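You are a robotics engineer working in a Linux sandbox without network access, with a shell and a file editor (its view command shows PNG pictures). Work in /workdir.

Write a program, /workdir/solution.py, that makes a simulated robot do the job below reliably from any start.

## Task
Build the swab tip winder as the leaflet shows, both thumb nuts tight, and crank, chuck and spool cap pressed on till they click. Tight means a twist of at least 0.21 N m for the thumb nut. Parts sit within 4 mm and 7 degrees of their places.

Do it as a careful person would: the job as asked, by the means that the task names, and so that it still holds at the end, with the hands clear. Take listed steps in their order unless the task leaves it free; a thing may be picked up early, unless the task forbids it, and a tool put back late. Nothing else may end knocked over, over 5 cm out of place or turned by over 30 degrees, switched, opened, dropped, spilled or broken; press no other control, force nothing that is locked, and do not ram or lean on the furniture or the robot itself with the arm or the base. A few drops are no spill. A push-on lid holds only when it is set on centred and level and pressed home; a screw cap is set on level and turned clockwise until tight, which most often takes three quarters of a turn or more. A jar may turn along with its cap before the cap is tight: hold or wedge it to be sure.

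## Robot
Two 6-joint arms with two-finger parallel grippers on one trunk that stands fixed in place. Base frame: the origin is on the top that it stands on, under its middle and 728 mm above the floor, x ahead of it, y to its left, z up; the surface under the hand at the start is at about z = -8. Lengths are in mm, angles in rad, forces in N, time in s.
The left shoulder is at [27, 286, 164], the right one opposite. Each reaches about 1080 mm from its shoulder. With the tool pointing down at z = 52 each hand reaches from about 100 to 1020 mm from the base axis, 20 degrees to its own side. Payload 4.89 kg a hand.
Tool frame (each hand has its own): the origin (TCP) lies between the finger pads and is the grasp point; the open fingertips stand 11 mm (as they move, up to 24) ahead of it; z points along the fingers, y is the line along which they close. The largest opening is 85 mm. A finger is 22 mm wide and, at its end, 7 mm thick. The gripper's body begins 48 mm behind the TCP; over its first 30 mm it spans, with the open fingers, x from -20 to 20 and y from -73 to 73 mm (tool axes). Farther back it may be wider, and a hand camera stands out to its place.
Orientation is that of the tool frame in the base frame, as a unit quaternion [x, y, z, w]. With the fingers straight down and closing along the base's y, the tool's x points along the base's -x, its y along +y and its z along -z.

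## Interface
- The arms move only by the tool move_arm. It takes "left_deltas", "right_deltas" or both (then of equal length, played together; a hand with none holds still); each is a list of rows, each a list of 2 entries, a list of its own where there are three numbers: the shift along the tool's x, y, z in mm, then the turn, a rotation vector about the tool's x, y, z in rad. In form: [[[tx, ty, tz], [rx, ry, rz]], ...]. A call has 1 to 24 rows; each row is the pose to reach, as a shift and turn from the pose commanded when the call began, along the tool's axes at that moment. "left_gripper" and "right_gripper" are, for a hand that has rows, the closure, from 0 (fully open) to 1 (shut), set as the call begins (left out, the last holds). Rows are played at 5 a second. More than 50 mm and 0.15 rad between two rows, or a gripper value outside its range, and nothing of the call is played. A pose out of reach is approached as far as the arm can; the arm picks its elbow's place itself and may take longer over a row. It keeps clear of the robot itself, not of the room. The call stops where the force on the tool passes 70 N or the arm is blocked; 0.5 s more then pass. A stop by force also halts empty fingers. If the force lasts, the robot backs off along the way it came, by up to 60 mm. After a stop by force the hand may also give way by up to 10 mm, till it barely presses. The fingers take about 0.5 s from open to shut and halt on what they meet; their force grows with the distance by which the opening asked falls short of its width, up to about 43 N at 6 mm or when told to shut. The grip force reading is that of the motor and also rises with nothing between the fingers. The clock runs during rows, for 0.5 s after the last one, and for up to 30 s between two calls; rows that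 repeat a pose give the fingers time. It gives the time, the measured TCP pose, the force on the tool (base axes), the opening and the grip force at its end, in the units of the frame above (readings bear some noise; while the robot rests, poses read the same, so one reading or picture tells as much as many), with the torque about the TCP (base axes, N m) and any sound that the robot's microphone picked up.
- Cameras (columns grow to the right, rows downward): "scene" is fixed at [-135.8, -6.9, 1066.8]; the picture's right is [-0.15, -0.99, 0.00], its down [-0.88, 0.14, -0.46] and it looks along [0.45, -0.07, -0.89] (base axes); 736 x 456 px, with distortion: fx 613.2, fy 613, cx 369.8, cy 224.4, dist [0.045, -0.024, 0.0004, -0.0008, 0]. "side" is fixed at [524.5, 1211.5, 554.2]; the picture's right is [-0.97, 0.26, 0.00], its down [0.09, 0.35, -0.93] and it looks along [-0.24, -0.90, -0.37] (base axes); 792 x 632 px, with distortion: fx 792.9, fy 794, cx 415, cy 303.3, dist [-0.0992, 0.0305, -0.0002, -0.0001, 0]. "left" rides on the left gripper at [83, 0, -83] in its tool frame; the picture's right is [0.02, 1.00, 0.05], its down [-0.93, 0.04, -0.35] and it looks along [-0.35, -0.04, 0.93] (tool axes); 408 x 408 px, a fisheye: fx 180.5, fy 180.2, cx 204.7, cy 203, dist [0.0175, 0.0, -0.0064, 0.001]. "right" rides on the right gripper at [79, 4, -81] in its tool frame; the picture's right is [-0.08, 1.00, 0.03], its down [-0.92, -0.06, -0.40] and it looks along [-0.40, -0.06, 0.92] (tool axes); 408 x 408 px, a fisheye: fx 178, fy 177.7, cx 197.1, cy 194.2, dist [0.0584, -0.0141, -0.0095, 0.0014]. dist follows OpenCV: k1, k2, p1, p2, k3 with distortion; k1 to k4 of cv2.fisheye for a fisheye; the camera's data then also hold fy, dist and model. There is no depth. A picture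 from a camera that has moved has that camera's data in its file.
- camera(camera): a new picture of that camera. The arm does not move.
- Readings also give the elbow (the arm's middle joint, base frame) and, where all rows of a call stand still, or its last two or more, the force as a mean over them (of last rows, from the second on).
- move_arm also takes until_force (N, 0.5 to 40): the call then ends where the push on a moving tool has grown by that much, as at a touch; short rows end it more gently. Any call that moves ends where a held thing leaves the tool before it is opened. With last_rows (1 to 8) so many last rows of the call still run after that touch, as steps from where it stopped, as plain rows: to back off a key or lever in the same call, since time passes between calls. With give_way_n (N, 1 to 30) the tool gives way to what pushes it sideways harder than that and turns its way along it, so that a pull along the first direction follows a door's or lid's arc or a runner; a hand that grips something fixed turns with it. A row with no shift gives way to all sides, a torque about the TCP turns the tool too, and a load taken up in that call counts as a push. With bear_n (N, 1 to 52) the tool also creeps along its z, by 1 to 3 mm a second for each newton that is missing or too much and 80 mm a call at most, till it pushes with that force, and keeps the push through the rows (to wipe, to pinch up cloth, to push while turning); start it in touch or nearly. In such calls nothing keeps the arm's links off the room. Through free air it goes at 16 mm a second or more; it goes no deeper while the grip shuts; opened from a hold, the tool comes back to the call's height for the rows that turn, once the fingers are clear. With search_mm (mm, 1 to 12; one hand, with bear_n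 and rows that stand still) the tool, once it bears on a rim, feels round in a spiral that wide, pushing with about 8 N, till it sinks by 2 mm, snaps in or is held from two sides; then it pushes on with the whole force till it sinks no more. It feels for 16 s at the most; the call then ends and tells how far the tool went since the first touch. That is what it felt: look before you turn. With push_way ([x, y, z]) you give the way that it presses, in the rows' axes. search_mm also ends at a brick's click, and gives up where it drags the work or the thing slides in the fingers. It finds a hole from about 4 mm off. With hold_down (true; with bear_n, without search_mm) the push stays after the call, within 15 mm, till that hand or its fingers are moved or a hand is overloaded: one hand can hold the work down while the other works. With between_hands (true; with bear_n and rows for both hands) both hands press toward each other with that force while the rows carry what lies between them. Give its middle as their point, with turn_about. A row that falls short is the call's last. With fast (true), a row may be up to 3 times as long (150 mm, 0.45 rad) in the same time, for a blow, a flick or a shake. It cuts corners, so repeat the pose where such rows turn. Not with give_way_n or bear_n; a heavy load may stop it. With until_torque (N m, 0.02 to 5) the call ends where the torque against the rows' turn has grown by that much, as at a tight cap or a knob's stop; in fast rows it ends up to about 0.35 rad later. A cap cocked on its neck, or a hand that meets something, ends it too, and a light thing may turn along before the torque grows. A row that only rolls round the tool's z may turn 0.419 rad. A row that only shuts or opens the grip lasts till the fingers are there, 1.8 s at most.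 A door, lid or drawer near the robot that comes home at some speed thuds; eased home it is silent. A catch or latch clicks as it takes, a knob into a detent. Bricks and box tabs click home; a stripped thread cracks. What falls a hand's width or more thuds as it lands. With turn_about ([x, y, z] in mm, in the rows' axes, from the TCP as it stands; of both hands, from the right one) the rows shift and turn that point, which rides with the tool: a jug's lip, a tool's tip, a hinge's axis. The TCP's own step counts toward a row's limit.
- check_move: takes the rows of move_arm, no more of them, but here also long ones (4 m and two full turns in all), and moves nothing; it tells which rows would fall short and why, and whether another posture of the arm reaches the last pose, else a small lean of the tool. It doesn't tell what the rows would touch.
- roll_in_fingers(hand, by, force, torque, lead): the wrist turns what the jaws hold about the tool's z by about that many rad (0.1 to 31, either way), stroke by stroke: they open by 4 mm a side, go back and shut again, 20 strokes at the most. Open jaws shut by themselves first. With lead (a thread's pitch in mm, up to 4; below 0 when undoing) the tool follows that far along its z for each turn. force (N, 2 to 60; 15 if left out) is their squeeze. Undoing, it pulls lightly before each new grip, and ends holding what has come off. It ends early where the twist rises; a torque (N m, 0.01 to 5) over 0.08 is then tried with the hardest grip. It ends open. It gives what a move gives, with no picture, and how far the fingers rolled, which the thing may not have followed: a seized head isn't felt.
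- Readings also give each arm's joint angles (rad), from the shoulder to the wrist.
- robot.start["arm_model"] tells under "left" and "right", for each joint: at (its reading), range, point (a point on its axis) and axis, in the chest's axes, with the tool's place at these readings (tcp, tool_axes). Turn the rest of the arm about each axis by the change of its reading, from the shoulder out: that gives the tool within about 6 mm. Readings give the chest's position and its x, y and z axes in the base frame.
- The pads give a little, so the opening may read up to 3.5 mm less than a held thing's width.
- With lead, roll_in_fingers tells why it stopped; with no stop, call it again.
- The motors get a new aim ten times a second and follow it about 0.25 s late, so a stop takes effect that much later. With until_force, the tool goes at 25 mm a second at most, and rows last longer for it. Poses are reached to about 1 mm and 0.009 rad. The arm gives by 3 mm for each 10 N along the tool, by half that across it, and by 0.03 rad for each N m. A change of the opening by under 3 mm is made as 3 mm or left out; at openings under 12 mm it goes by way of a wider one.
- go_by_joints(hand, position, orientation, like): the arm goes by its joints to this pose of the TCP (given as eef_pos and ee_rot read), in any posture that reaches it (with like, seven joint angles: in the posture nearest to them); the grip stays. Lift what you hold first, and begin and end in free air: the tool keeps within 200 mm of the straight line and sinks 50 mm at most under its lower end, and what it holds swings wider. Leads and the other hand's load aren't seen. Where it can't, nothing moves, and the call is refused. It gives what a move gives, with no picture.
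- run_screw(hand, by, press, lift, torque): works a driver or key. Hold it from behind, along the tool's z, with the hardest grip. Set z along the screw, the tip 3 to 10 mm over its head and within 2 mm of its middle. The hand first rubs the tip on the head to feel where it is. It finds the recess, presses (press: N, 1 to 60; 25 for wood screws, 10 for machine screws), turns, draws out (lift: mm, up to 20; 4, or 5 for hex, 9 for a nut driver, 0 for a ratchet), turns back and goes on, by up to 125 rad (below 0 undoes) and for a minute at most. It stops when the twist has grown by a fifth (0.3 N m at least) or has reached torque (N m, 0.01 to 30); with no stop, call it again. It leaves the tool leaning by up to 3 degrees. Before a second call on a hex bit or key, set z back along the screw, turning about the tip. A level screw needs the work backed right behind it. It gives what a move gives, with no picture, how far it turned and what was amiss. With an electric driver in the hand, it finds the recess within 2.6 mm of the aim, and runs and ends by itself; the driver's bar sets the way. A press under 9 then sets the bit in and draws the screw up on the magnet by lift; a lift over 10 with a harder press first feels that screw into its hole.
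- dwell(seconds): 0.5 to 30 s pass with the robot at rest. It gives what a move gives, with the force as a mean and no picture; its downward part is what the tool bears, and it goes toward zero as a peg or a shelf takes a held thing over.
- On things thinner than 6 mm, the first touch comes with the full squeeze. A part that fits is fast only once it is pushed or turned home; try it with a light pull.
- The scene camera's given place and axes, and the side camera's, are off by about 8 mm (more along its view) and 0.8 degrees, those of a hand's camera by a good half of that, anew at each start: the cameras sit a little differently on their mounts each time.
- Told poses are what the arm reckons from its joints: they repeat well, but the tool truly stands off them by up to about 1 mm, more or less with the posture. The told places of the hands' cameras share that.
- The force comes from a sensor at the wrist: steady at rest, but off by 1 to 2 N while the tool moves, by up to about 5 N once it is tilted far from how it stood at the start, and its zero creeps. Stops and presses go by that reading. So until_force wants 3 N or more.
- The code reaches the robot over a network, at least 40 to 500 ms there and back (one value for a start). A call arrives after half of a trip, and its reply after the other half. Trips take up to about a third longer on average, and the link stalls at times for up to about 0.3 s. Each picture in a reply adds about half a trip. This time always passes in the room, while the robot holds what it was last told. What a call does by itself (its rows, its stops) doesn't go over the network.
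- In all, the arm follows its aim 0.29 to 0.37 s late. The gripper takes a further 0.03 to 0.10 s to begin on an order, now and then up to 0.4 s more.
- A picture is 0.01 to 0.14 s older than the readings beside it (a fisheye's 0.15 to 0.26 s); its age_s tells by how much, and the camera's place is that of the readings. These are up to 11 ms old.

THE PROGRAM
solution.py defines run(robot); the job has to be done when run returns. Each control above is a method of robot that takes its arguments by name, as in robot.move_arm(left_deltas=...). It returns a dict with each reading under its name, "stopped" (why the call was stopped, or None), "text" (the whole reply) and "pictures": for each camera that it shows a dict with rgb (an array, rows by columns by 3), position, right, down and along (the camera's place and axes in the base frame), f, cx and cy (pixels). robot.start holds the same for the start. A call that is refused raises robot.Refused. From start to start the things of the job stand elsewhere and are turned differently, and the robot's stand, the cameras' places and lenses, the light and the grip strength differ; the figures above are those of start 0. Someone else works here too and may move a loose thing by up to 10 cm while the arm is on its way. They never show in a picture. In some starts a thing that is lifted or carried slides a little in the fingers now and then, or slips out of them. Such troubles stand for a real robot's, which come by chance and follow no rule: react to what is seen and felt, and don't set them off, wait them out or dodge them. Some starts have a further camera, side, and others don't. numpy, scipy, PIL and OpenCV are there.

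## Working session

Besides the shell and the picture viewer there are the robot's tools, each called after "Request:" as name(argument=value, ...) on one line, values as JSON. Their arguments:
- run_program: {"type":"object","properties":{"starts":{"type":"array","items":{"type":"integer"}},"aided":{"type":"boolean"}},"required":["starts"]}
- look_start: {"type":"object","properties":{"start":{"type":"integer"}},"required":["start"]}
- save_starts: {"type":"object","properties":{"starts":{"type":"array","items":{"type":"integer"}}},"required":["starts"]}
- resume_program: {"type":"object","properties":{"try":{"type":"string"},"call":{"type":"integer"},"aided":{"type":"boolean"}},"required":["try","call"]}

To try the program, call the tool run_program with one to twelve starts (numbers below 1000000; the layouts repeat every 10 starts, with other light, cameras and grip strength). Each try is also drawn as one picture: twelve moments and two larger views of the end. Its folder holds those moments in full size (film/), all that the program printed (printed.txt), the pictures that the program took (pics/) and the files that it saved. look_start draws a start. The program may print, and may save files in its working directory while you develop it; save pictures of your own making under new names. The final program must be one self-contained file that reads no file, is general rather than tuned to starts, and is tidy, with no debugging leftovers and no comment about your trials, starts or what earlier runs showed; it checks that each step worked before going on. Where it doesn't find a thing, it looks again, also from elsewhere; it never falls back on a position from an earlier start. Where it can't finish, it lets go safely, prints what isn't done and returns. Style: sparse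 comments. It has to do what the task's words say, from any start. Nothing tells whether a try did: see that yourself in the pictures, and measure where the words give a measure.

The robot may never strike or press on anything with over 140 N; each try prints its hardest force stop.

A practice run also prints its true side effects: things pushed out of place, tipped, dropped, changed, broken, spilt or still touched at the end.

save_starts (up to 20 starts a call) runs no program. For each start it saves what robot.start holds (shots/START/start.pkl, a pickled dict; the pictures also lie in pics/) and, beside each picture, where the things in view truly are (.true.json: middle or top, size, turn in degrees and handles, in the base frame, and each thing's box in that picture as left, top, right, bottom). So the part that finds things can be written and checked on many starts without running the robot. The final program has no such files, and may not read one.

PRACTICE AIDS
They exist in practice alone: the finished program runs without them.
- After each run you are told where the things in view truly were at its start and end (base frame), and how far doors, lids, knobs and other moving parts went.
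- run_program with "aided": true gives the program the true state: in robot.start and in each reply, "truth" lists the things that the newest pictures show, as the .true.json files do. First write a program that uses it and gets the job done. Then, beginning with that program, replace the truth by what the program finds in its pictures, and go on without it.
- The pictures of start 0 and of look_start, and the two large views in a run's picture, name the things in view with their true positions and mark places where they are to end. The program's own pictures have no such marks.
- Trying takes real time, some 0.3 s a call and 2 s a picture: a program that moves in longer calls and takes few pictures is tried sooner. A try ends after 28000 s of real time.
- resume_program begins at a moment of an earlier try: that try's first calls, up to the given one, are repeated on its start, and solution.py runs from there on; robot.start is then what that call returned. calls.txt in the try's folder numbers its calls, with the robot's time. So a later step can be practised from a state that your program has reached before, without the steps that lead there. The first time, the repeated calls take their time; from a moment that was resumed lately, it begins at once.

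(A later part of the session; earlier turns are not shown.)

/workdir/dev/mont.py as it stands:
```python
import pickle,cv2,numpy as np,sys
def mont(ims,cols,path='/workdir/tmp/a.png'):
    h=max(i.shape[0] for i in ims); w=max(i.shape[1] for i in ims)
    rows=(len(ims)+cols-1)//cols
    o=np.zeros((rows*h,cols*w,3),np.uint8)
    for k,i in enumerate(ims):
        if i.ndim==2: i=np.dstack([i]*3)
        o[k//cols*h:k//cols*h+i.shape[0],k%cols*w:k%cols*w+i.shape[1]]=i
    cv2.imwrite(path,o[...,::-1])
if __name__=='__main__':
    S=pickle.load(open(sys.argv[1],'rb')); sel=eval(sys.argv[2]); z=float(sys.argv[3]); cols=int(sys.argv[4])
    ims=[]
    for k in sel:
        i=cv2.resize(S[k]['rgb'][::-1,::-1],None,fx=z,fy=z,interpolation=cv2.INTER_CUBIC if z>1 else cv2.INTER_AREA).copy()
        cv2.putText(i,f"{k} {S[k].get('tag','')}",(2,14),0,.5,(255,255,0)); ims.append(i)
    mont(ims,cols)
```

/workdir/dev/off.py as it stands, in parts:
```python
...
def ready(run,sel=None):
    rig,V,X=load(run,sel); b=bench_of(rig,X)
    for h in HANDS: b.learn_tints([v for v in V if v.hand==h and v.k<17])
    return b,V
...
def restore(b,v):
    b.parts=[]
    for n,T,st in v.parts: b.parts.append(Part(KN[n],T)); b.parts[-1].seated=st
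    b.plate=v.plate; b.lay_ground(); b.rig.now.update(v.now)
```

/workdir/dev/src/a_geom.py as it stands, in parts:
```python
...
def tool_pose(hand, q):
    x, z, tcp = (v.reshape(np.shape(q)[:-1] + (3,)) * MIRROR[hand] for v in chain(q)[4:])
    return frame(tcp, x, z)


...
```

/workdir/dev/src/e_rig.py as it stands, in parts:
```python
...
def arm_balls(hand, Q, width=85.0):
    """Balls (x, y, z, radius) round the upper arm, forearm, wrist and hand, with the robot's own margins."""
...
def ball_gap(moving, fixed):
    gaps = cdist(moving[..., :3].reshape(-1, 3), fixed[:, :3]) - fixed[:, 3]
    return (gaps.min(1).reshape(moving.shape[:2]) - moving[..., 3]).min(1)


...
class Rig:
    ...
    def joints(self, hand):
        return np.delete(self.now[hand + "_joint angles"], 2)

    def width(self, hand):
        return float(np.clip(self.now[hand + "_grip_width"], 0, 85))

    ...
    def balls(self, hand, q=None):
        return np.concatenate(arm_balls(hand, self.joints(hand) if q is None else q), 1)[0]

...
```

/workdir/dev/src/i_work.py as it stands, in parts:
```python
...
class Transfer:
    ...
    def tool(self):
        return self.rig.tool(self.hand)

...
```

```bash
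cd /workdir/dev; cat src/c_kit.py src/a_geom.py; cat dbg.py; cat mk.sh w.sh
```

```text
# ---------------------------------------------------------------- the kit
# Drawing sizes; the kit's scale is measured. The plate's frame lies in the middle of its top face.

def stack(*layers, at=(0, 0), foot=0.0):
    """Cylinders (radius, top height, colour) on top of each other."""
    profile = [(0, foot, layers[0][2])]
    for (r, top, colour), (r_next, _, colour_next) in zip(layers, layers[1:] + ((0, 0, None),)):
        profile += [(r, foot, colour), (r, top, colour_next if r_next > r else colour)]
        foot = top
    return Lathe(*profile, (0, foot), at=at)


def wheel(r, colour):
    return Lathe((0, 0, "steel"), (4.9, 0), (4.9, 11, "yellow"), (11, 11), (11, 13, "black"), (r, 13), (r, 27), (r - 2, 28.7, colour),
                 (4.9, 28.7, "steel"), (4.9, 49.3), (3, 49.3), (3, 61), (0, 61))


def tilts(*degrees):
    return [np.array([np.sin(a), 0, np.cos(a)]) for a in np.radians(degrees)]


class Kind:
    """A sort of part: bands (half width, low, high, x) are where to grip it, rests which way is up when it lies about."""

    def __init__(self, name, tones, solids, bands, rests, is_round=True, ends_alike=False):
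        self.name, self.tones, self.shape = name, tones.split(), Shape(*solids, pitch=2.5)
        self.bands, self.rests, self.is_round, self.ends_alike = bands, rests, is_round, ends_alike


HOLES = [(-45, -25, 5.3), (40, -25, 5.3), (25, 36, 5.3), (85, 34, 18.6)]
PLATE = Shape(Box((-120, -65, -22), (120, 65, 0), "green", HOLES), pitch=2)
POSTS = Shape(stack((4, 46, "steel"), at=(-95, -25)), stack((4, 46, "steel"), at=(85, -25)), stack((5, 21, "steel"), at=(5, -25)),
              stack((4.8, 44, "steel"), (3, 54, "steel"), at=(-50, 36)), pitch=2)
BOARD_LOW, BOARD_HIGH = np.array([-385.0, -95, -34]), np.array([395.0, 185, -22])
HOLDERS = Shape(*(Box((x - 16, y - 16, -22), (x + 16, y + 16, -8), "wood") for x, y in ((-270, -45), (-190, -40), (335, 45))),
                *(Box((-364, y - 5, -22), (-316, y + 5, -10), "wood") for y in (-25, 115)),
                *(stack((r, -8, "steel"), at=(x, y), foot=-22) for x, y, r in ((-270, 85, 4), (-270, 25, 4), (-195, 45, 4), (240, 45, 2))),
                pitch=2)

RED = Kind("large red wheel", "red black", [wheel(28, "red")], [(28, 13, 27, 0), (4.9, 30, 49.3, 0)], tilts(0, 29.5, 126))
BLUE = Kind("small blue wheel", "blue black", [wheel(13, "blue")], [(13, 13, 27, 0), (4.9, 30, 49.3, 0)], tilts(0, 90, 106.5))
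IDLER = Kind("yellow idler wheel", "yellow",
             [Lathe((0, 0, "hole"), (5.3, 0, "yellow"), (20, 0), (21.5, 1.5), (21.5, 14.5), (20, 16), (5.3, 16, "hole"), (0, 16))],
             [(21.5, 1, 15, 0)], tilts(0, 90), ends_alike=True)
SLEEVE = Kind("spacer sleeve", "black", [Lathe((0, 0, "black"), (4.4, 0), (8.8, 0), (8.8, 22), (4.4, 22), (0, 22))],
              [(8.8, 0, 22, 0)], tilts(0, 90), ends_alike=True)
BRIDGE = Kind("bridge bar", "", [Box((-104, -14, 0), (104, 14, 6), "steel", [(-90, 0, 4.6), (-40, 0, 5.7), (45, 0, 5.7), (90, 0, 4.6)])],
              [(14, 0, 6, 0)], [EZ], is_round=False, ends_alike=True)
NUT = Kind("thumb nut", "yellow", [Lathe((0, 0, "hole"), (4.2, 0, "yellow"), (8, 0), (8, 4), (14.7, 4), (14.7, 14), (4.2, 14, "hole"), (0, 14))],
           [(14.6, 4, 14, 0)], tilts(0, 31, 90, 180))
CUP = Kind("wetting cup", "pink", [Lathe((0, 0, "pink"), (18, 0), (18, 36), (14.7, 36, "hole"), (0, 36))],
           [(18, 0, 36, 0)], tilts(0, 90, 180))
POST = Kind("guide post", "", [stack((4.9, 11, "steel"), (9, 14, "steel"), (4.9, 51, "steel"), (9, 59.5, "white"), (6.5, 64, "white"),
                                     (9, 72.5, "white"))],
            [(9, 51, 72.5, 0), (4.9, 17, 50, 0)], tilts(0, 90, 180))
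SPOOL = Kind("cotton spool", "purple",
             [Lathe((0, 0, "hole"), (5.5, 0, "purple"), (23.6, 0), (23.6, 3), (21.5, 3, "white"), (21.5, 39, "purple"), (23.6, 39),
                    (23.6, 42), (5.5, 42, "hole"), (0, 42))],
             [(23.6, 0, 42, 0)], tilts(0, 90), ends_alike=True)
CHUCK = Kind("brass chuck", "yellow", [Lathe((0, 0, "black"), (3.1, 0, "yellow"), (9, 0), (9, 19), (3, 28), (0, 28))],
             [(9, 0, 19, 0)], tilts(0, 90))
CRANK = Kind("hand crank", "red black",
             [Lathe((0, 0, "black"), (3.1, 0), (11.8, 0), (11.8, 22), (0, 22)), Box((10, -5, 16.3), (42, 5, 20.5), "steel"),
              Lathe((0, 20.5, "red"), (5, 20.5), (6.6, 23.5), (6.6, 36.5), (4.5, 39), (0, 39), at=(36.2, 0))],
             [(11.8, 0, 22, 0), (6.4, 21, 38, 36.2)], tilts(0, -28, 158) + [unit((-0.15, side, 0)) for side in (-1, 1)], is_round=False)
CAP = Kind("orange spool cap", "orange", [Lathe((0, 0, "black"), (3.1, 0, "orange"), (11, 0), (11, 13), (9.3, 15), (0, 15))],
           [(11, 0, 14, 0)], tilts(0, 90, 180))


class Step:
    """A step of the leaflet: where the part's foot sits on the plate, and at what height it meets its pin or hole."""

    def __init__(self, kind, place, meet, fit="slide", yaw=0.0):
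        self.kind, self.place, self.stroke, self.fit, self.yaw = kind, np.array(place), meet - place[2], fit, yaw


STEPS = [Step(BLUE, (40, -25, -11), 0), Step(IDLER, (5, -25, 1), 21), Step(RED, (-45, -25, -11), 4),
         Step(SLEEVE, (-95, -25, 0), 46), Step(SLEEVE, (85, -25, 0), 46),
         Step(BRIDGE, (-5, -25, 22), 50),
         Step(NUT, (-95, -25, 28), 46, "screw"), Step(NUT, (85, -25, 28), 46, "screw"),
         Step(CUP, (85, 34, -11), 0), Step(POST, (25, 36, -11), 0), Step(SPOOL, (-50, 36, 0), 54),
         Step(CHUCK, (40, -25, 40), 50, "click"), Step(CRANK, (-45, -25, 40), 50, "click", PI), Step(CAP, (-50, 36, 45), 54, "click")]
"""Builds the swab tip winder with two arms and their hand cameras. Lengths are in mm, angles in rad."""
import contextlib
import copy
import itertools
import re
from functools import cached_property, lru_cache

import cv2
import numpy as np
from scipy import ndimage
from scipy.spatial.distance import cdist
from scipy.spatial.transform import Rotation

PI = np.pi
EX, EY, EZ = np.eye(3)
HANDS = ("left", "right")
OTHER = {"left": "right", "right": "left"}


class Failed(Exception):
    """A step did not work out."""


# ---------------------------------------------------------------- geometry

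def unit(v):
    v = np.asarray(v, float)
    return v / np.maximum(np.linalg.norm(v, axis=-1, keepdims=True), 1e-9)


def norm(v):
    return np.linalg.norm(v, axis=-1)


def dot(a, b):
    return np.sum(a * b, -1)


def wrap(angle):
    return (angle + PI) % (2 * PI) - PI


def pose(shift=(0, 0, 0), turn=(0, 0, 0)):
    T = np.eye(4)
    T[:3, :3] = cv2.Rodrigues(np.asarray(turn, float))[0]
    T[:3, 3] = shift
    return T


def frame(origin, x, z):
    z = unit(z)
    y = unit(np.cross(z, x))
    T = np.zeros(y.shape[:-1] + (4, 4)) + np.eye(4)
    T[..., :3, :] = np.stack(np.broadcast_arrays(np.cross(y, z), y, z, origin), -1)
    return T


def inv(T):
    return np.linalg.inv(T)


def apply(T, points):
    if T.ndim == 3:
        return points @ T[:, :3, :3].transpose(0, 2, 1) + T[:, None, :3, 3]
    return np.asarray(points, float) @ T[:3, :3].T + T[:3, 3]


def rotvec(T):
    return Rotation.from_matrix(T[:3, :3]).as_rotvec()


def raised(T, dz):
    return pose((0, 0, dz)) @ T


def turned(T, turn, about):
    return pose(about, turn) @ pose(-np.asarray(about)) @ T


def heading(v):
    return np.arctan2(v[..., 1], v[..., 0])


def level(yaw):
    return np.stack([np.cos(yaw), np.sin(yaw), np.zeros_like(yaw)], -1)


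def angle(a, b):
    return np.arccos(np.clip(unit(a) @ unit(b), -1, 1))


def downward(point, yaw, lean=0.0):
    """Tool pose with the camera behind the point as seen along yaw; lean swings the fingers forward."""
    return frame(point, -level(yaw), -EZ) @ pose(turn=(0, -lean, 0))


def between(A, B, step=45.0, turn=0.13):
    D = inv(A) @ B
    w = rotvec(D)
    n = int(max(1, np.ceil(norm(D[:3, 3]) / step), np.ceil(norm(w) / turn)))
    return [A @ pose(D[:3, 3] * k / n, w * k / n) for k in range(1, n + 1)]


# ---------------------------------------------------------------- arm kinematics

MIRROR = {"left": np.array([1.0, -1, 1]), "right": np.ones(3)}
ARM_ROOT = np.array([60.0, -420, 164])
JOINT_LOW = np.array([-2.9, -1.6, 0.12, -1.1, 0.3, -2.98])
JOINT_HIGH = np.array([2.9, 1.9, 2.82, 4.7, 2.85, 2.98])


def chain(q):
    """Joint centres and axes of the right arm for rows of joint angles."""
    q = np.atleast_2d(q)
    q0, q1, q2, q3, q4, q5 = q.T[:, :, None]
    ahead = np.cos(q0) * EX + np.sin(q0) * EY
    side = np.cos(q0) * EY - np.sin(q0) * EX
    elbow = ARM_ROOT + 425 * (np.sin(q1) * ahead + np.cos(q1) * EZ)
    wrist = elbow + 392 * (np.sin(q1 + q2) * ahead + np.cos(q1 + q2) * EZ)
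    pitch = q1 + q2 - q3
    out = np.cos(pitch) * ahead - np.sin(pitch) * EZ
    z = np.cos(q4) * side - np.sin(q4) * (np.cos(pitch) * EZ + np.sin(pitch) * ahead)
    x = -np.cos(q5) * out - np.sin(q5) * np.cross(z, out)
    return side, elbow, wrist, out, x, z, wrist + 134 * side + 100 * out + 242 * z


def tool_pose(hand, q):
    x, z, tcp = (v.reshape(np.shape(q)[:-1] + (3,)) * MIRROR[hand] for v in chain(q)[4:])
    return frame(tcp, x, z)


def joints_for(hand, T, beyond=0.0):
    """Elbow-up joint angles for one tool pose or a stack of them; NaN where out of reach."""
    x, z, tcp = (np.asarray(T)[..., :3, k] * MIRROR[hand] for k in (0, 2, 3))
    r = tcp - 242 * z - ARM_ROOT
    with np.errstate(invalid="ignore"):
        q0 = heading(r) - np.arcsin(134 / norm(r[..., :2]))
        ahead, side = level(q0), level(q0 + PI / 2)
        pitch = np.arctan2(-dot(z, ahead), -z[..., 2])
        out = np.cos(pitch)[..., None] * ahead - np.sin(pitch)[..., None] * EZ
        far, high = dot(r - 100 * out, ahead), (r - 100 * out)[..., 2]
        q2 = np.arccos((far ** 2 + high ** 2 - 425 ** 2 - 392 ** 2) / (2 * 425 * 392))
        q1 = np.arctan2(far, high) - np.arctan2(392 * np.sin(q2), 425 + 392 * np.cos(q2))
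        q = np.stack([q0, q1, q2, q1 + q2 - pitch, np.arccos(dot(z, side)),
                      np.arctan2(-dot(x, np.cross(z, out)), -dot(x, out))], -1)
    return np.where(np.all((q > JOINT_LOW - beyond) & (q < JOINT_HIGH + beyond), -1, keepdims=True), q, np.nan)


def tip_reach(width):
    """How far the fingertips stand ahead of the TCP at an opening."""
    return np.sqrt(57.5 ** 2 - (width / 2 - 5.7) ** 2) - 33.0


import pickle, time, traceback
cv2.setNumThreads(1)
_SHOTS = []; _LOG = []; WALL = {}; T0 = time.time(); _G = {}; _FILE = []
np.set_printoptions(precision=1, suppress=True, linewidth=200)
def log(*a, show=False):
    r = _G.get('rig'); line = f"#{getattr(r, 'ncall', 0)} t={r.now['time_s']:.0f} " + ' '.join(f'{x:.2f}' if isinstance(x, (float, np.floating)) else str(x) for x in a)
    open('log.txt', 'a').write(line + '\n')
    if show: _G['n'] = _G.get('n', 0) + 1; _G['n'] < 7 and print(line[:130])
def _short(k): return {RED: 'red', BLUE: 'blue', IDLER: 'idler'}.get(k, k.name.split()[-1])
_call = Rig.call
def _logged(self, name, **a):
    _G['rig'] = self
    if self.now['time_s'] > _G.get('t0', 0) + 520: raise SystemError('step too long')
    t0 = time.time(); o = _call(self, name, **a); WALL[name] = WALL.get(name, 0) + np.array([1, time.time() - t0])
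    self.ncall = getattr(self, 'ncall', 0) + 1
    extra = [l for l in o['text'].split('\n') if not l.startswith(('time_s', 'left_', 'right_', 'chest', 'left joints', 'right joints', 'every row', 'pictures', 'head pan', 'taken', 'truth'))]
    if extra or o['stopped']:
        txt = ' | '.join(e.split('; the commanded')[0].replace('the force on the tool changed by as much as was asked', 'touch').replace('out of reach, approached as far as the arm can', 'OOR') for e in extra)
        log('   ', name, *(f'{k}={v:.3g}' for k, v in a.items() if isinstance(v, (int, float))), '|', txt[:400], show=any(w in txt for w in ('OOR', 'blocked', '70 N', 'crack')))
    if name == 'camera':
        h = a['camera']; p = dict(o['pictures'][h]); b = _G.get('bench')
        p.update(hand=h, truth=o.get('truth'), tag=f"#{self.ncall} " + _G.get('tag', ''), now={k: v for k, v in self.now.items() if k.startswith(('left_', 'right_'))}, bench=self.bench)
        if h in HANDS: p.update(told=self.mounts[h].told, fix=self.mounts[h].fix)
        if b: p.update(parts=[(q.kind.name, q.pose, q.seated) for q in b.parts], plate=b.plate)
        pickle.dump(p, _FILE[0]); _SHOTS.append(dict(truth=p['truth']))
    return o
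Rig.call = _logged
def _true(kind, T):
    b = _G['bench']; mid = apply(T, b.scale * kind.shape.middle)
    c = [t for t in _SHOTS[-1]['truth'] or [] if t['name'] == kind.name]
    s = f"{_short(kind)} at {mid} tilt {np.degrees(angle(T[:3, 2], EZ)):.0f}"
    if c:
        t = min(c, key=lambda t: norm(t['centre'] - mid)); s += f" TRUE d={t['centre'] - mid} tilt {t['tilt']}"
    return s + f" [shot {len(_SHOTS) - 1}]"
def _wrap(owner, name, after=None, before=None, tag=False):
    f = owner[name] if isinstance(owner, dict) else getattr(owner, name)
    def g(*a, **k):
        old = _G.get('tag', '')
        if tag: _G['tag'] = _G.get('kind', '') + ' ' + name
        if before: before(*a, **k)
        try: r = f(*a, **k)
        except Failed as e:
            if not getattr(e, 'told', 0): e.told = 1; log('  FAILED in', name, ':', e, show=True)
            raise
        finally: _G['tag'] = old
        if after: after(r, *a, **k)
        return r
    if isinstance(owner, dict): owner[name] = g
    else: setattr(owner, name, g)
G_ = globals()
_wrap(Bench, 'calibrate', lambda r, b: (_G.update(bench=b), log('calibrated', len(r), round(b.scale * 1000), b.plate[:3, 3])), tag=True)
_wrap(Bench, 'survey', lambda r, b, *a: log('survey', len(r), show=bool(a)), tag=True)
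_wrap(Bench, 'regain_plate', lambda r, b: log('REGAIN plate', b.plate[:3, 3], show=True), tag=True)
_wrap(Rig, 'travel')
_wrap(Bench, 'track_plate', lambda r, b, v: log('  plate', r, (b.plate - _G['p0'])[:2, 3], round(np.degrees(wrap(heading(b.plate[:3, 0]) - heading(_G['p0'][:3, 0]))), 2), _G['share']), lambda b, v: _G.update(p0=b.plate))
_wrap(G_, 'fit_edges', lambda r, *a, **k: _G.update(share=r[2]))
_wrap(G_, 'appraise', lambda r, *a, **k: _G.setdefault('sures', []).append(int(100 * r[1])))
_wrap(G_, 'hunt', lambda r, b, v, k, *a: log('  hunt', _true(k, r[0]) if r[0] is not None else _short(k) + ' NONE', r[1], show=r[0] is None))
_wrap(Scene, 'refit', lambda r, *a: _G.update(sure=r[2]))
_wrap(Stock, 'inspect', lambda r, s, p: log('  inspect', len(r), _G.get('sure', 0), _true(p.kind, p.pose), show=not r), tag=True)
_wrap(Stock, 'lose', lambda r, s, p: log('  LOSE', _short(p.kind), p.last_seen, _G['tag'], show='check' in _G['tag']))
_wrap(Stock, 'check_round', tag=True); _wrap(Stock, 'locate', tag=True)
_wrap(G_, 'plan', lambda m, b, p, *a: log('  plan', m.hand, 'slant', round(np.degrees(m.grip.slant)), 'w', round(m.grip.width), 'final' if m.final else 'stage', 'room', b.elbow_room(m.hand, [m.pick, m.place], 50.0)))
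def _held(t):
    c = t.held @ t.move.grip.tool; pads = (tip_reach(t.width) - 8) * EZ
    return f"held {apply(c, pads) - pads} {np.degrees(rotvec(c))} w {t.rig.width(t.hand) - t.width:.1f} " + _true(t.kind, t.tool @ t.held)
_wrap(Transfer, 'pick', lambda r, t, *a: log('  pick', _G['sures'][-1:], _held(t)), tag=True)
_wrap(Transfer, 'watch', lambda r, t: log('  watch', r, _G['sures'][-7:], _held(t)), tag=True)
for n_ in ('sink', 'press', 'tighten'):
    _wrap(Transfer, n_, lambda r, t, *a, n_=n_, **k: log('  ' + n_, *a, (t.tool - t.goal)[:3, 3], 'F', t.rig.force(t.hand)))
_wrap(Transfer, 'let_go', None, lambda t: log('  let_go', (t.tool - t.goal)[:3, 3], 'F', t.rig.force(t.hand)))
_wrap(Transfer, 'set_aside', None, lambda t: log('  set_aside'))
_wrap(G_, 'confirm', lambda r, b, p, s, h: log('  confirm', r, _G.get('sure', 0), np.array(misfit(b, p, s)) * (1, 1, 57.3), _true(p.kind, p.pose), show=not r), tag=True)
_wrap(G_, 'install', lambda r, *a: _G.update(done=_G.get('done', 0) + 1), lambda st, s: (_G.update(kind=_short(s.kind), t0=st.bench.rig.now['time_s']), log('==', s.kind.name)))
_run = run
def run(robot):
    _FILE.append(open('shots.pkl', 'wb'))
    try: _run(robot)
    except SystemError as e: print(e, _G.get('kind'))
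    except Exception: print(traceback.format_exc()[-900:])
    finally:
        print('done', _G.get('done', 0), 'sim', round(_G['rig'].now['time_s']), 'wall', round(time.time() - T0), 'cpu', round(time.process_time()), 'MB', __import__('resource').getrusage(0).ru_maxrss // 1024)
        _FILE[0].close(); pickle.dump(dict(scale=_G['bench'].scale if 'bench' in _G else 1), open('extra.pkl', 'wb'))
#!/bin/bash
cd /workdir/dev; cat src/[a-z]_*.py $1 > ../solution.py; python lint.py; wc -l ../solution.py; date
#!/bin/bash
awk -v a=$2 -v b=$3 '{n=substr($1,2)+0} n>=a&&n<=b' /workdir/runs/$(printf %03d ${1%_*})_start${1#*_}/log.txt | uniq | sed 's/the \(left\|right\) tool went since the first touch/went/; s/stopped in row/row/; s/ hand)/)/; s/  */ /g; s/it sank and bears again, or is held from two sides/sank/; s/move_arm //; s/the arm would meet/meet/' | cut -c1-${4:-170}; echo
```

```bash
cd /workdir/runs; for s in 4 1 3; do echo "--- $s"; grep -n -E "roll_in|tighten|== thumb" 015_start$s/log.txt | cut -c1-330; done; ls 015_start4; grep -n roll 015_start4/calls.txt | cut -c1-250
```

```text
--- 4
107:#277 t=604 == thumb nut
117:#296 t=707     roll_in_fingers by=25 force=20 torque=0.3 lead=1.2 | fingers rolled: 18.5 | strokes: 7
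118:#297 t=768     roll_in_fingers by=25 force=20 torque=0.3 lead=1.2 | fingers rolled: 15.708 | strokes: 6
119:#298 t=814     roll_in_fingers by=25 force=20 torque=0.3 lead=1.2 | fingers rolled: 8.5 | strokes: 5 | stopped: the twist at the wrist rose to the torque asked for
120:#300 t=819   tighten [-5.1  2.6 27.9] F [-0.3  1.1 -0.7]
123:#305 t=830 == thumb nut
131:#321 t=920     roll_in_fingers by=25 force=20 torque=0.3 lead=1.2 | fingers rolled: 15.882 | strokes: 6
132:#322 t=980     roll_in_fingers by=25 force=20 torque=0.3 lead=1.2 | fingers rolled: 15.708 | strokes: 6
133:#323 t=1036     roll_in_fingers by=25 force=20 torque=0.3 lead=1.2 | fingers rolled: 11.188 | strokes: 6 | stopped: the twist at the wrist rose to the torque asked for
134:#325 t=1041   tighten [-0.9  0.6 27.1] F [-0.2  0.6 -0.4]
--- 1
94:#251 t=609 == thumb nut
104:#271 t=721     roll_in_fingers by=25 force=20 torque=0.3 lead=1.17 | fingers rolled: 20.769 | strokes: 7
105:#272 t=779     roll_in_fingers by=25 force=20 torque=0.3 lead=1.17 | fingers rolled: 11.606 | strokes: 6 | stopped: the twist at the wrist rose to the torque asked for
107:#274 t=782   tighten [-0.6 -0.6 25.7] F [0.6 0.1 0. ]
--- 3
87:#217 t=450 == thumb nut
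97:#236 t=552     roll_in_fingers by=25 force=20 torque=0.3 lead=1.2 | fingers rolled: 16.232 | strokes: 6
98:#237 t=611     roll_in_fingers by=25 force=20 torque=0.3 lead=1.2 | fingers rolled: 15.708 | strokes: 6
99:#238 t=646     roll_in_fingers by=25 force=20 torque=0.3 lead=1.2 | fingers rolled: 3.997 | strokes: 4 | stopped: the twist at the wrist rose to the torque asked for
101:#240 t=651   tighten [-0.3  0.7 26. ] F [-0.6 -0.3 -0.4]
calls.txt
extra.pkl
film
film.png
log.txt
pics
printed.txt
shots.pkl
solution.py
296:296 707.4 s roll_in_fingers
297:297 768.5 s roll_in_fingers
298:298 814.1 s roll_in_fingers
321:321 920.1 s roll_in_fingers
322:322 980.1 s roll_in_fingers
323:323 1035.9 s roll_in_fingers
```

```bash
cd /workdir/runs; for s in 4 9; do echo "--- $s"; n=$(grep "== brass" 015_start$s/log.txt | head -1 | sed 's/^#\([0-9]*\).*/\1/'); /workdir/dev/w.sh 15_$s $n 2000 150; done
```

```text
--- 4
#439 t=1286 plate True [-0.2 -0.6] 0.07 0.73
#439 t=1286 confirm True 0.75 [0.8 0.6 0. ] spool at [302.8 87. 44.4] tilt 0 TRUE d=[0.2 0. 0.6] tilt 0 [shot 136]
#439 t=1286 == brass chuck
#449 t=1311 inspect 4 0.82 chuck at [ 101.4 -100.1 0.3] tilt 90 TRUE d=[-0.4 0.1 0.7] tilt 90 [shot 140]
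#449 t=1311 plan left slant 41 w 17 stage room [38.5 47. ]
#455 t=1324 pick [86] held [1.1 0.1 0. ] [0. 0. 0.] w 0.1 chuck at [ 101.7 -100.1 0.9] tilt 90 TRUE d=[-0.7 0.1 0.1] tilt 90 [shot 142]
#459 t=1335 until_force=3 | row 9 (left): touch
#459 t=1335 let_go [ 0.7 -0.6 1.6] F [-1.1 1.6 1.2]
#466 t=1346 inspect 2 0.70 chuck at [397.1 115.8 16.6] tilt 0 TRUE d=[-0.1 0.2 0.4] tilt 0 [shot 144]
#466 t=1346 plan left slant 0 w 17 final room [47.5 46.9]
#471 t=1354 pick [60] held [-0.2 0.1 0. ] [-0. -0. 0.] w -0.5 chuck at [397.2 115.6 17.3] tilt 0 TRUE d=[-0.2 0.4 -0.3] tilt 0 [shot 146]
#474 t=1361 plate True [0.6 0.4] 0.14 0.97
#474 t=1361 watch True [52, 52, 43, 40, 41, 31, 29] held [-0.1 0.1 0. ] [-0. 0. -0.] w -0.5 chuck at [227.4 14. 99.2] tilt 0 TRUE d=[ 0.6 0. -0.2] til
#476 t=1365 until_force=5 | row 7 (left): touch
#476 t=1365 sink [ 0.2 -0.1 1.8] F [-0.1 0.5 0.5]
#477 t=1367 bear_n=20 | heard: snap
#477 t=1367 press 20 [ 0.4 -0.4 0.8] F [-3.6 4.4 21.6]
#477 t=1367 let_go [ 0.4 -0.4 0.8] F [-3.6 4.4 21.6]
#485 t=1382 plate True [0.1 0.4] -0.13 0.92
#485 t=1382 confirm True 0.70 [ 1. -0.2 0. ] chuck at [228.9 14.2 75.1] tilt 0 TRUE d=[-0.9 0.8 0.9] tilt 0 [shot 149]
#485 t=1382 == hand crank
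#496 t=1411 inspect 4 0.81 crank at [ 241.9 -210.5 12.3] tilt 90 TRUE d=[-0.9 0.5 0.7] tilt 91 [shot 153]
#496 t=1411 plan left slant 90 w 21 stage room [51.9 46. ]
#502 t=1437 pick [81] held [ 0.2 -0.4 -0. ] [0. 0. 0.1] w -0.1 crank at [ 241.7 -210.3 12.5] tilt 90 TRUE d=[-0.7 0.3 0.5] tilt 90 [shot 155]
#505 t=1444 until_force=3 | row 9 (left): touch
#505 t=1444 let_go [ 1.4 -0.4 0.6] F [ 0.2 0.1 -0.2]
#517 t=1473 inspect 4 0.76 crank at [397.9 116.1 12.4] tilt 90 TRUE d=[ 0.1 -0.1 0.6] tilt 91 [shot 159]
#517 t=1473 plan right slant 41 w 12 stage room [52.3 53.5]
#525 t=1499 pick [85] held [-0.2 0.1 0. ] [-0. 0. -0.1] w -0.1 crank at [397.2 116.5 12.5] tilt 90 TRUE d=[ 0.8 -0.5 0.5] tilt 91 [shot 161]
#529 t=1511 until_force=3 | row 9 (right): touch
#529 t=1511 let_go [0.1 0.4 1.2] F [ 4.5 3.5 -0.2]
#538 t=1528 inspect 2 0.78 crank at [396.9 117.1 21.7] tilt 0 TRUE d=[ 0.1 -0.1 0.3] tilt 0 [shot 163]
#538 t=1528 plan left slant 0 w 12 final room [47.2 47.5]
#543 t=1537 pick [75] held [ 0. -0. 0.] [ 0. 0. -0.] w 0.2 crank at [396.8 116.9 22. ] tilt 0 TRUE d=[0.2 0.1 0. ] tilt 0 [shot 165]
#547 t=1545 plate True [ 1.6 -2.5] 1.41 0.55
#547 t=1545 watch True [30, 15, 28, 12, 17, 10, 17] held [ 0. -0.1 -0.1] [-0. 0.2 -0. ] w 0.2 crank at [248.1 109.3 104.6] tilt 0 TRUE d=[-0.1 -0.3 0.
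#549 t=1548 until_force=5 | row 5 (left): touch
#550 t=1554 bear_n=10 search_mm=3 | went: [1.2, 4.1, -16.8] | row 3 (left): sank
#550 t=1554 press 10 3 [ 1.2 4.6 -11.2] F [-0.1 0.7 0.2]
#550 t=1554 sink [ 1.2 4.6 -11.2] F [-0.1 0.7 0.2]
#551 t=1556 press 20 [ 2.1 4. -11.3] F [-3.2 2.1 19.4]
#551 t=1556 let_go [ 2.1 4. -11.3] F [-3.2 2.1 19.4]
#557 t=1565 until_force=5 | row 8 (left): touch
#558 t=1567 bear_n=32 | heard: snap
#558 t=1567 press 32 [ -4.6 -38.9 2.1] F [-4.2 -9.1 32.4]
#563 t=1575 plate True [-1.3 1.8] -1.35 0.75
#563 t=1575 confirm True 0.75 [ 0.7 -0.2 0. ] crank at [248.3 108.9 80.4] tilt 0 TRUE d=[-0.3 0.1 0.6] tilt 0 [shot 168]
#563 t=1575 == orange spool cap
#567 t=1583 inspect 2 0.88 cap at [ 367. -176.6 10.2] tilt 0 TRUE d=[-1. -0.4 0.8] tilt 0 [shot 170]
#567 t=1583 plan right slant 0 w 21 final room [22.8 48.1]
#573 t=1598 pick [86] held [-0.4 -0. 0. ] [-0. 0. -0.] w -0.1 cap at [ 366.9 -176.7 10. ] tilt 0 TRUE d=[-0.9 -0.3 1. ] tilt 0 [shot 172]
#576 t=1603 plate True [-0.9 0.2] 0.01 0.92
#576 t=1603 watch True [44, 43, 45, 38, 39, 33, 26] held [-0.4 -0.1 0.1] [ 0. -0. 0.] w -0.1 cap at [303.7 86.5 97.5] tilt 0 TRUE d=[ 0.3 -0.5 0.5] ti
#578 t=1606 until_force=5 | row 5 (right): touch
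#579 t=1612 bear_n=10 search_mm=3 | went: [-0.8, 0.6, 0.2] | row 3 (right): sank
#579 t=1612 press 10 3 [-0.4 1.4 0.4] F [0.9 0. 1.3]
#579 t=1612 sink [-0.4 1.4 0.4] F [0.9 0. 1.3]
#580 t=1614 bear_n=20 | heard: snap
#580 t=1614 press 20 [-0.1 1.2 -1.3] F [-2.3 -4.3 17.4]
#580 t=1614 let_go [-0.1 1.2 -1.3] F [-2.3 -4.3 17.4]
#590 t=1636 plate True [ 0.1 -0.3] -0.03 0.68
#590 t=1636 confirm True 0.79 [ 0.4 -0.2 0. ] cap at [302.1 87.4 73.7] tilt 0 TRUE d=[-0.1 0.6 0.3] tilt 0 [shot 175]

--- 9
#412 t=1407 plate True [1.8 0.8] 0.44 0.68
#412 t=1407 confirm True 0.70 [0.9 1.5 0. ] spool at [265.6 7.4 47.3] tilt 0 TRUE d=[-0.6 -0.4 -0.3] tilt 0 [shot 127]
#412 t=1407 == brass chuck
#423 t=1438 inspect 4 0.68 chuck at [ 227.5 -358. 12.8] tilt 90 TRUE d=[ 1.5 -0. 0.2] tilt 90 [shot 131]
#423 t=1438 plan left slant 90 w 18 stage room [34.9 24. ]
#429 t=1458 pick [69] held [0.1 0. 0. ] [-0. 0. 0.] w -0.2 chuck at [ 227. -358. 13.1] tilt 90 TRUE d=[ 2. 0. -0.1] tilt 90 [shot 133]
#432 t=1466 until_force=3 | row 10 (left): touch
#432 t=1466 let_go [-0.8 0.7 0.6] F [-0.2 0.3 0.1]
#446 t=1500 inspect 4 0.72 chuck at [ 387.5 -121.5 13.3] tilt 90 TRUE d=[ 0.5 0.5 -0.3] tilt 90 [shot 137]
#446 t=1500 plan left slant 48 w 18 stage room [47.3 44.7]
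#453 t=1521 pick [28] held [ 1.9 -0. -0. ] [ 0. 0. -0.] w -0.2 chuck at [ 386.6 -122.4 12. ] tilt 90 TRUE d=[1.4 1.4 1. ] tilt 90 [shot 139]
#458 t=1536 until_force=3 | row 9 (left): touch
#458 t=1536 let_go [0.1 0.7 2.3] F [-0.6 1.5 1.7]
#462 t=1543 | left hand OOR: row 7 (row 7: meet the other arm; short by 34.0 mm and 0.035 rad)
#464 t=1547 | left hand OOR: row 4 (row 4: meet the other arm; short by 38.0 mm and 0.017 rad)
#466 t=1551 | left hand OOR: row 3 (row 3: meet the other arm; short by 16.0 mm and 0.017 rad)
#467 t=1552 | left hand OOR: row 1 (row 1: meet the other arm; short by 15.0 mm and 0.017 rad)
#467 t=1552 FAILED in travel : no clear way for the left hand
#468 t=1554 | left hand OOR: row 1 (row 1: meet the other arm; short by 40.0 mm and 0.052 rad)
#469 t=1555 | left hand OOR: row 1 (row 1: meet the other arm; short by 40.0 mm and 0.052 rad)
#470 t=1556 | left hand OOR: row 1 (row 1: meet the other arm; short by 40.0 mm and 0.035 rad)
#471 t=1558 | left hand OOR: row 1 (row 1: meet the other arm; short by 40.0 mm and 0.035 rad)
#472 t=1559 | left hand OOR: row 1 (row 1: meet the other arm; short by 44.0 mm and 0.052 rad)
#473 t=1561 | left hand OOR: row 1 (row 1: meet the other arm; short by 44.0 mm and 0.052 rad)
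#473 t=1561 FAILED in travel : no clear way for the left hand
#474 t=1562 | left hand OOR: row 1 (row 1: meet the other arm; short by 46.0 mm and 0.07 rad)
#475 t=1563 | left hand OOR: row 1 (row 1: meet the other arm; short by 23.0 mm and 0.035 rad)
#476 t=1564 | left hand OOR: row 1 (row 1: meet the other arm; short by 42.0 mm and 0.017 rad)
#477 t=1566 | left hand OOR: row 1 (row 1: meet the other arm; short by 42.0 mm and 0.017 rad)
#482 t=1579 inspect 2 0.73 chuck at [ 388.3 -123.5 17.9] tilt 0 TRUE d=[-0.3 -0.5 0.1] tilt 0 [shot 141]
#482 t=1579 plan right slant 0 w 18 final room [47.3 47.1]
#487 t=1589 pick [67] held [-0.8 -0.1 0. ] [-0. 0. -0.] w -0.2 chuck at [ 389.1 -124.1 17.8] tilt 0 TRUE d=[-1.1 0.1 0.2] tilt 0 [shot 143]
#490 t=1595 plate True [-0.2 -0.2] -0.40 0.94
#490 t=1595 watch True [59, 55, 55, 38, 32, 46, 39] held [-0.8 -0.1 -0.1] [0. 0. 0.] w -0.2 chuck at [228.7 -92.4 101.7] tilt 0 TRUE d=[-0.7 0.4 0.3] 
#492 t=1600 until_force=5 | row 8 (right): touch
#492 t=1600 sink [ 0.4 -0.7 1.8] F [ 0.6 -0.5 0.6]
#493 t=1603 bear_n=20 | heard: snap
#493 t=1603 press 20 [ 0.7 -0.3 0.4] F [-0.8 -4.4 19.4]
#493 t=1603 let_go [ 0.7 -0.3 0.4] F [-0.8 -4.4 19.4]
#500 t=1616 plate True [-0. 0.5] -0.07 0.85
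#500 t=1616 confirm True 0.75 [ 0.8 -1. 0. ] chuck at [228.3 -91.8 76.9] tilt 0 TRUE d=[-0.3 -0.2 2.1] tilt 0 [shot 146]
#500 t=1616 == hand crank
#509 t=1642 inspect 4 0.76 crank at [ 478.2 -346.2 13.7] tilt 90 TRUE d=[-0.2 0.2 0.3] tilt 91 [shot 150]
#509 t=1642 plan left slant 48 w 12 stage room [23. 51.]
#516 t=1677 let_go [ 66.7 -169.1 -16.9] F [ 0.5 2. -0.4]
#518 t=1680 FAILED in pick : the hand crank was missed
#532 t=1724 inspect 4 0.78 crank at [ 478.6 -349.4 13.9] tilt 90 TRUE d=[0.4 0.4 0.1] tilt 91 [shot 155]
#532 t=1724 plan right slant 48 w 12 stage room [10.2 40.5]
#538 t=1749 pick [77] held [ 0.7 -0. -0. ] [-0. -0. -0.] w -0.4 crank at [ 478.5 -349.3 14.3] tilt 90 TRUE d=[ 0.5 -0.7 -0.3] tilt 91 [shot 157]
#542 t=1764 until_force=3 | row 8 (right): touch
#542 t=1764 let_go [0.1 0.2 1.5] F [ 0.4 -1.5 0.2]
#549 t=1776 inspect 2 0.77 crank at [ 387.6 -122.6 23. ] tilt 0 TRUE d=[ 0.4 -0.4 1. ] tilt 0 [shot 159]
#549 t=1776 plan right slant 0 w 12 final room [47. 47.]
#554 t=1785 pick [78] held [-0.1 0.1 0. ] [0. 0. 0.] w -0.1 crank at [ 388.2 -122. 23.4] tilt 0 TRUE d=[-0.2 0. 0.6] tilt 0 [shot 161]
#557 t=1793 plate True [ 0.2 -1.6] 0.29 0.96
#557 t=1793 watch False [24, 12, 15, 8, 15, 6, 14] held [0. 0. 0.1] [0. 0. 0.] w -0.1 crank at [204.3 3.8 106.8] tilt 0 TRUE d=[-0.3 0.2 0.2] tilt 0 [
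#557 t=1793 set_aside
#559 t=1800 until_force=3 | row 10 (right): touch
#559 t=1800 let_go [ 183. -124.6 -60.1] F [ 0.5 -0.6 0.3]
#566 t=1812 inspect 2 0.81 crank at [ 388. -122.8 22.8] tilt 0 TRUE d=[ 0. -0.2 1.2] tilt 0 [shot 164]
#566 t=1812 plan right slant 0 w 12 final room [47.2 47. ]
#571 t=1822 pick [76] held [-0.7 -0.2 0. ] [ 0. 0. -0.1] w -0.1 crank at [ 389. -123.4 23. ] tilt 0 TRUE d=[-1. 0.4 1. ] tilt 0 [shot 166]
#574 t=1828 plate True [0.5 0.7] -0.25 0.95
#574 t=1828 watch True [42, 43, 41, 26, 16, 26, 17] held [-0.7 -0.2 -0. ] [ 0. -0.1 -0.1] w -0.1 crank at [204.7 2.2 105.7] tilt 0 TRUE d=[-0.7 -0.2 0
#576 t=1832 until_force=5 | row 5 (right): touch
#577 t=1836 bear_n=10 search_mm=3 | went: [0.1, 0.6, -7.6] | row 3 (right): sank
#577 t=1836 press 10 3 [0.3 0.9 0.2] F [-0.1 -0.6 1.2]
#577 t=1836 sink [0.3 0.9 0.2] F [-0.1 -0.6 1.2]
#578 t=1839 press 20 [ 1. 2.7 -3.1] F [-1.8 4. 18.6]
#578 t=1839 let_go [ 1. 2.7 -3.1] F [-1.8 4. 18.6]
#584 t=1851 until_force=5 | row 10 (right): touch
#585 t=1854 press 32 [ 9.6 -33.8 -0.1] F [-3.2 -3.4 31.5]
#586 t=1856 bear_n=42 | heard: snap
#586 t=1856 press 42 [ 9.3 -33.4 -1.1] F [-2.9 -5.7 39.6]
#592 t=1871 plate True [-0.5 0. ] 0.11 0.84
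#592 t=1871 confirm True 0.69 [1. 0.2 0. ] crank at [205.9 2.9 83.4] tilt 0 TRUE d=[0.1 0.1 0.6] tilt 0 [shot 169]
#592 t=1871 == orange spool cap
#596 t=1880 inspect 2 0.72 cap at [ 224.9 -424.3 -0.3] tilt 0 TRUE d=[1.1 0.3 0.3] tilt 0 [shot 171]
#596 t=1880 plan left slant 0 w 21 final room [12.2 47. ]
#605 t=1909 pick [59] held [0.4 0.1 0. ] [ 0. -0. -0.] w -0.2 cap at [ 224.8 -424.6 0.1] tilt 0 TRUE d=[ 1.2 -0.4 -0.1] tilt 0 [shot 173]
#609 t=1921 plate True [-1.3 1.4] 0.18 0.91
#609 t=1921 watch True [53, 56, 59, 49, 48, 45, 31] held [ 0.7 -0. 0.3] [-0. -0. -0.] w -0.2 cap at [265.5 6. 98. ] tilt 0 TRUE d=[ 0.5 -1. 1. ] tilt 
#611 t=1925 until_force=5 | row 5 (left): touch
#612 t=1932 bear_n=10 search_mm=3 | went: [0.6, 0.8, 0.2] | row 3 (left): sank
#612 t=1932 press 10 3 [0.8 0.1 0.6] F [-0.4 -0.2 -0.2]
#612 t=1932 sink [0.8 0.1 0.6] F [-0.4 -0.2 -0.2]
#613 t=1935 bear_n=20 | heard: snap
#613 t=1935 press 20 [ 1. -0.2 -0.9] F [-4.2 4.6 18.1]
#613 t=1935 let_go [ 1. -0.2 -0.9] F [-4.2 4.6 18.1]
#621 t=1953 plate True [ 0.2 -1.3] 0.13 0.86
#621 t=1953 confirm True 0.73 [0.4 0.1 0. ] cap at [264.2 6.5 76.6] tilt 0 TRUE d=[ 0.8 -0.5 -0.6] tilt 0 [shot 176]
```

```bash
cd /workdir/dev; cat off.py sub.py; cat t9.py | head -60; cat lint.py
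```

```text
import glob,pickle,sys,time
for f in sorted(glob.glob('/workdir/dev/src/[a-z]_*.py')): exec(compile(open(f).read(),f,'exec'))
from mont import mont
np.set_printoptions(precision=2, suppress=True, linewidth=160)
class Fake:
    class Refused(Exception): pass
    def __init__(s,S): s.start=pickle.load(open('/workdir/shots/0/start.pkl','rb'))
    def camera(s,camera): return dict(s.cur['now'],pictures={camera:s.cur},text='',stopped=None)
def shots(d):
    f=open(d+'/shots.pkl','rb'); S=[]
    while f.peek(1): S.append(pickle.load(f))
    return S[0] if isinstance(S[0],list) else S
def load(run,sel=None):
    d=glob.glob(f'/workdir/runs/{run[0]:03d}_start{run[1]}' if isinstance(run,tuple) else f'/workdir/runs/{run:03d}_*')[0]
    S=shots(d); X=pickle.load(open(d+'/extra.pkl','rb'))
    fk=Fake(S); rig=Rig(fk); V=[]
    for h in HANDS:
        ss=[s for s in S if s['hand']==h]
        if ss: rig.mounts[h].told=ss[-1]['told']; rig.mounts[h].count=10**6; rig.mounts[h].fix=ss[-1]['fix']
    for k,s in enumerate(S):
        if s['hand'] not in HANDS or (sel and not sel(k,s)): continue
        fk.cur=s; v=rig.look(s['hand']); v.tag=s['tag']; v.truth=s['truth']; v.k=k; v.now=s['now']; v.parts=s.get('parts'); v.plate=s.get('plate'); V.append(v)
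    rig.bench=S[-1]['bench']
    return rig,V,X
def crop(v,c,half,n=300,pts=None,gamma=.75,text=None):
    c=np.asarray(c,float); a=unit(c-v.eye); r=unit(np.cross(a,EZ)); d=np.cross(a,r)
    u,w=np.meshgrid(np.linspace(-half,half,n),np.linspace(-half,half,n))
    i=sample(v.rgb,v.project(c+u[...,None]*r+w[...,None]*d),cv2.INTER_CUBIC)
    i=(255*(i/255)**gamma).astype(np.uint8)
    if pts is not None and len(pts):
        fr=sample(v.free,v.project(pts))>.99
        q=pts-v.eye; q=q/(q@a)[:,None]*norm(c-v.eye)
        for x,y,f in zip((q@r/half+1)/2*(n-1),(q@d/half+1)/2*(n-1),fr): cv2.circle(i,(int(x*16),int(y*16)),11,(0,255,0) if f else (255,0,255),-1,cv2.LINE_AA,4)
    if text: cv2.putText(i,text,(2,12),0,.42,(0,0,0),3); cv2.putText(i,text,(2,12),0,.42,(255,255,0))
    return i
def over(v,shape,T,s,n=300,text=None,half=None):
    M=scaled(T,s)
    return crop(v,apply(M,shape.middle),half or norm(shape.hull-shape.middle).max()+6,n,apply(M,shape.edges(apply(inv(M),v.eye))[0]),text=text)
def full(v,z=1.0,mask=True):
    i=v.rgb.copy()
    if mask: i[cv2.morphologyEx(v.free,cv2.MORPH_GRADIENT,np.ones((2,2)))>0]=(255,0,0)
    i=cv2.resize(i[::-1,::-1],None,fx=z,fy=z,interpolation=cv2.INTER_CUBIC if z>1 else cv2.INTER_AREA).copy(); cv2.putText(i,f'{v.k} {v.tag}',(2,12),0,.42,(255,255,0)); return i
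import json
def truth_of(st):
    out={}
    for i in (st%10,st%10+10):
        for f in glob.glob(f'/workdir/shots/{i}/pics/*.true.json'):
            for t in json.load(open(f))['things']:
                if max(t.get('size',[999]))<215: out[(t['name'],tuple(t['centre']))]=t
    return list(out.values())

def bench_of(rig,X):
    b=Bench(rig); b.scale=X['scale']; b.plate=rig.bench; b.parks={h:[q for q in PARKS if rig.arm_gap(h,q)[0]>3] for h in HANDS}; b.lay_ground(); return b
SETS=[(8,k) for k in (1,7,8,9)]+[(12,k) for k in (0,3,4,5,6,10,12,13,15,16)]
KN={s.kind.name:s.kind for s in STEPS}
def gt(run): return [Part(KN[n],T) for n,T in pickle.load(open(f'/workdir/dev/gt/{run[0]}_{run[1]}.pkl','rb'))]
def ready(run,sel=None):
    rig,V,X=load(run,sel); b=bench_of(rig,X)
    for h in HANDS: b.learn_tints([v for v in V if v.hand==h and v.k<17])
    return b,V
def err(b,p,T):
    k=p.kind; c=apply(p.pose,b.scale*k.shape.middle); a=np.degrees(angle(T[:3,2],p.pose[:3,2]))
    if k.ends_alike: a=min(a,180-a)
    if not k.is_round: a=max(a,np.degrees(angle(T[:3,0],p.pose[:3,0])))
    return norm(apply(T,b.scale*k.shape.middle)-c),a
def short(k): return {RED:'red',BLUE:'blue',IDLER:'idler'}.get(k,k.name.split()[-1])

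def restore(b,v):
    b.parts=[]
    for n,T,st in v.parts: b.parts.append(Part(KN[n],T)); b.parts[-1].seated=st
    b.plate=v.plate; b.lay_ground(); b.rig.now.update(v.now)
def sub(f,a,b,n=1):
    s=open(f).read(); assert s.count(a)>=1,(f,a); assert n==0 or s.count(a)==n,(f,a,s.count(a)); open(f,'w').write(s.replace(a,b))
from off import *
def chain_of(b,p,st):
    kind,fit=st.kind,st.fit; S=b.seat(st); r=short(kind)
    for _ in range(5):
        try: m=plan(b,p,S,0.01 if fit!='slide' else 1.0)
        except Failed as e: r+=' FAIL'; break
        r+=f" {m.hand[0]}{round(np.degrees(m.grip.slant))}{'e'*int(abs(m.grip.tool[2,1])>.9)}/{b.elbow_room(m.hand,[m.pick],50)[0]:.0f}"
        p.pose=m.place@inv(m.grip.tool)
        if m.final: break
    else: r+=' LOOP'
    p.pose=S; p.seated=True; return r
if __name__=='__main__':
  for run in [(8,1),(8,7),(8,8),(8,9),(12,0),(12,3),(12,4),(12,5),(12,6),(12,12)][int(sys.argv[1])::2]:
    b,A=ready(run,lambda k,s:k<17); b.parts=gt(run); rep=[]; t0=time.time()
    for st in STEPS:
        rep.append(chain_of(b,[p for p in b.parts if p.kind is st.kind and not p.seated][0],st))
    print(run,f'{time.time()-t0:.0f}s','; '.join(rep),flush=True)
import dis,builtins,types,ast,re
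src=open('/workdir/solution.py').read(); g={}; c=compile(src,'s','exec'); exec(c,g)
def walk(c):
    for i in dis.get_instructions(c):
        if i.opname=='LOAD_GLOBAL' and i.argval not in g and not hasattr(builtins,i.argval): print('undefined',i.argval,c.co_name)
    for k in c.co_consts:
        if isinstance(k,types.CodeType): walk(k)
walk(c)
for n in ast.walk(ast.parse(src)):
    if isinstance(n,(ast.FunctionDef,ast.ClassDef)) and not n.name.startswith('__') and n.name!='run' and len(re.findall(r'\b'+n.name+r'\b',src))<2: print('unused',n.name)
```

```bash
cd /workdir/dev; export OMP_NUM_THREADS=1 OPENBLAS_NUM_THREADS=1; cat > t20.py <<'E'
from off import *
b,V=ready((15,9),lambda k,s:k<17 or 138<=k<=142)
rig=b.rig
for v in V[17:]:
    restore(b,v); print(v.k,v.tag,v.hand,rig.joints('left'),rig.joints('right'),rig.width('left'),rig.width('right'),rig.tool('left')[:3,3])
v=[v for v in V if v.k==140][0]; restore(b,v)
q=rig.joints('left')
for p in b.parks['right']:
    B=rig.balls('right',p)
    print(p,tool_pose('right',p)[:3,3],[ball_gap(g,B) for g in arm_balls('left',q,rig.width('left'))])
print(b.parks['left'])
E
python t20.py
```

```text
138 #450 chuck pick left [1.08 0.78 1.29 1.64 2.18 2.25] [ 0.1  -0.2   1.5   1.29  1.57  0.  ] 34.0 84.8 [ 371.3 -149.7   53. ]
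139 #453 chuck pick left [1.06 0.78 1.37 1.73 2.2  2.22] [ 0.1  -0.2   1.5   1.29  1.57  0.  ] 17.3 84.8 [ 380.  -133.1   31.8]
140 #480 chuck inspect right [ 0.7  -0.21  0.56  0.36  1.57  0.01] [0.63 0.12 2.4  2.91 2.05 0.85] 34.0 84.8 [ 87.1 220.7 706.2]
141 #482 chuck inspect right [ 0.7  -0.21  0.56  0.36  1.57  0.01] [ 0.25  0.03  2.56  3.08  1.2  -0.6 ] 34.0 84.8 [ 87.2 220.7 706.2]
142 #484 chuck pick right [ 0.7  -0.21  0.56  0.36  1.57  0.01] [0.43 0.12 2.26 2.38 1.57 0.67] 34.0 34.0 [ 87.2 220.6 706.2]
[ 0.1  -0.2   1.5   1.3   1.57  0.  ] [ 437.94 -247.41  443.39] [array([430.78]), array([603.1]), array([498.01]), array([397.41])]
[-0.15 -0.45  1.7   1.25  1.57  0.  ] [ 363.94 -330.41  428.3 ] [array([437.7]), array([583.54]), array([510.3]), array([394.77])]
[ 0.1  -0.3   0.95  0.65  1.57  0.  ] [ 257.2  -265.54  640.08] [array([430.78]), array([569.97]), array([404.23]), array([390.49])]
[-0.5  -0.4   1.7   1.3   1.57  0.  ] [ 398.23 -452.09  418.31] [array([412.7]), array([537.94]), array([457.77]), array([339.81])]
[ 0.7  -0.2   0.55  0.35  1.57  0.  ] [  88.39 -220.89  706.76] [array([458.95]), array([501.83]), array([334.17]), array([310.88])]
[ 1.3  -0.08  0.35  0.27  1.57  0.  ] [ -23.48 -219.78  723.44] [array([490.96]), array([508.2]), array([345.46]), array([330.97])]
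[-0.6  -0.2   0.45  0.25  1.57  0.  ] [ 228.55 -372.95  718.34] [array([469.38]), array([570.03]), array([438.79]), array([359.79])]
[ 1.9  -0.05  0.3   0.25  1.57  0.  ] [-123.62 -297.02  726.28] [array([559.4]), array([610.13]), array([454.55]), array([429.41])]
[-1.2  -0.25  0.4   0.15  1.57  0.  ] [ 204.26 -421.25  721.39] [array([514.23]), array([597.23]), array([449.14]), array([388.39])]
[ 2.4  -0.05  0.35  0.3   1.57  0.  ] [-174.01 -387.36  720.96] [array([623.65]), array([636.32]), array([470.97]), array([477.52])]
[array([ 0.1 , -0.3 ,  0.95,  0.65,  1.57,  0.  ]), array([ 0.7 , -0.2 ,  0.55,  0.35,  1.57,  0.  ]), array([ 1.3 , -0.08,  0.35,  0.27,  1.57,  0.  ]), array([-0.6 , -0.2 ,  0.45,  0.25,  1.57,  0.  ]), array([ 1.9 , -0.05,  0.3 ,  0.25,  1.57,  0.  ]), array([-1.2 , -0.25,  0.4 ,  0.15,  1.57,  0.  ]), array([ 2.4 , -0.05,  0.35,  0.3 ,  1.57,  0.  ])]
```

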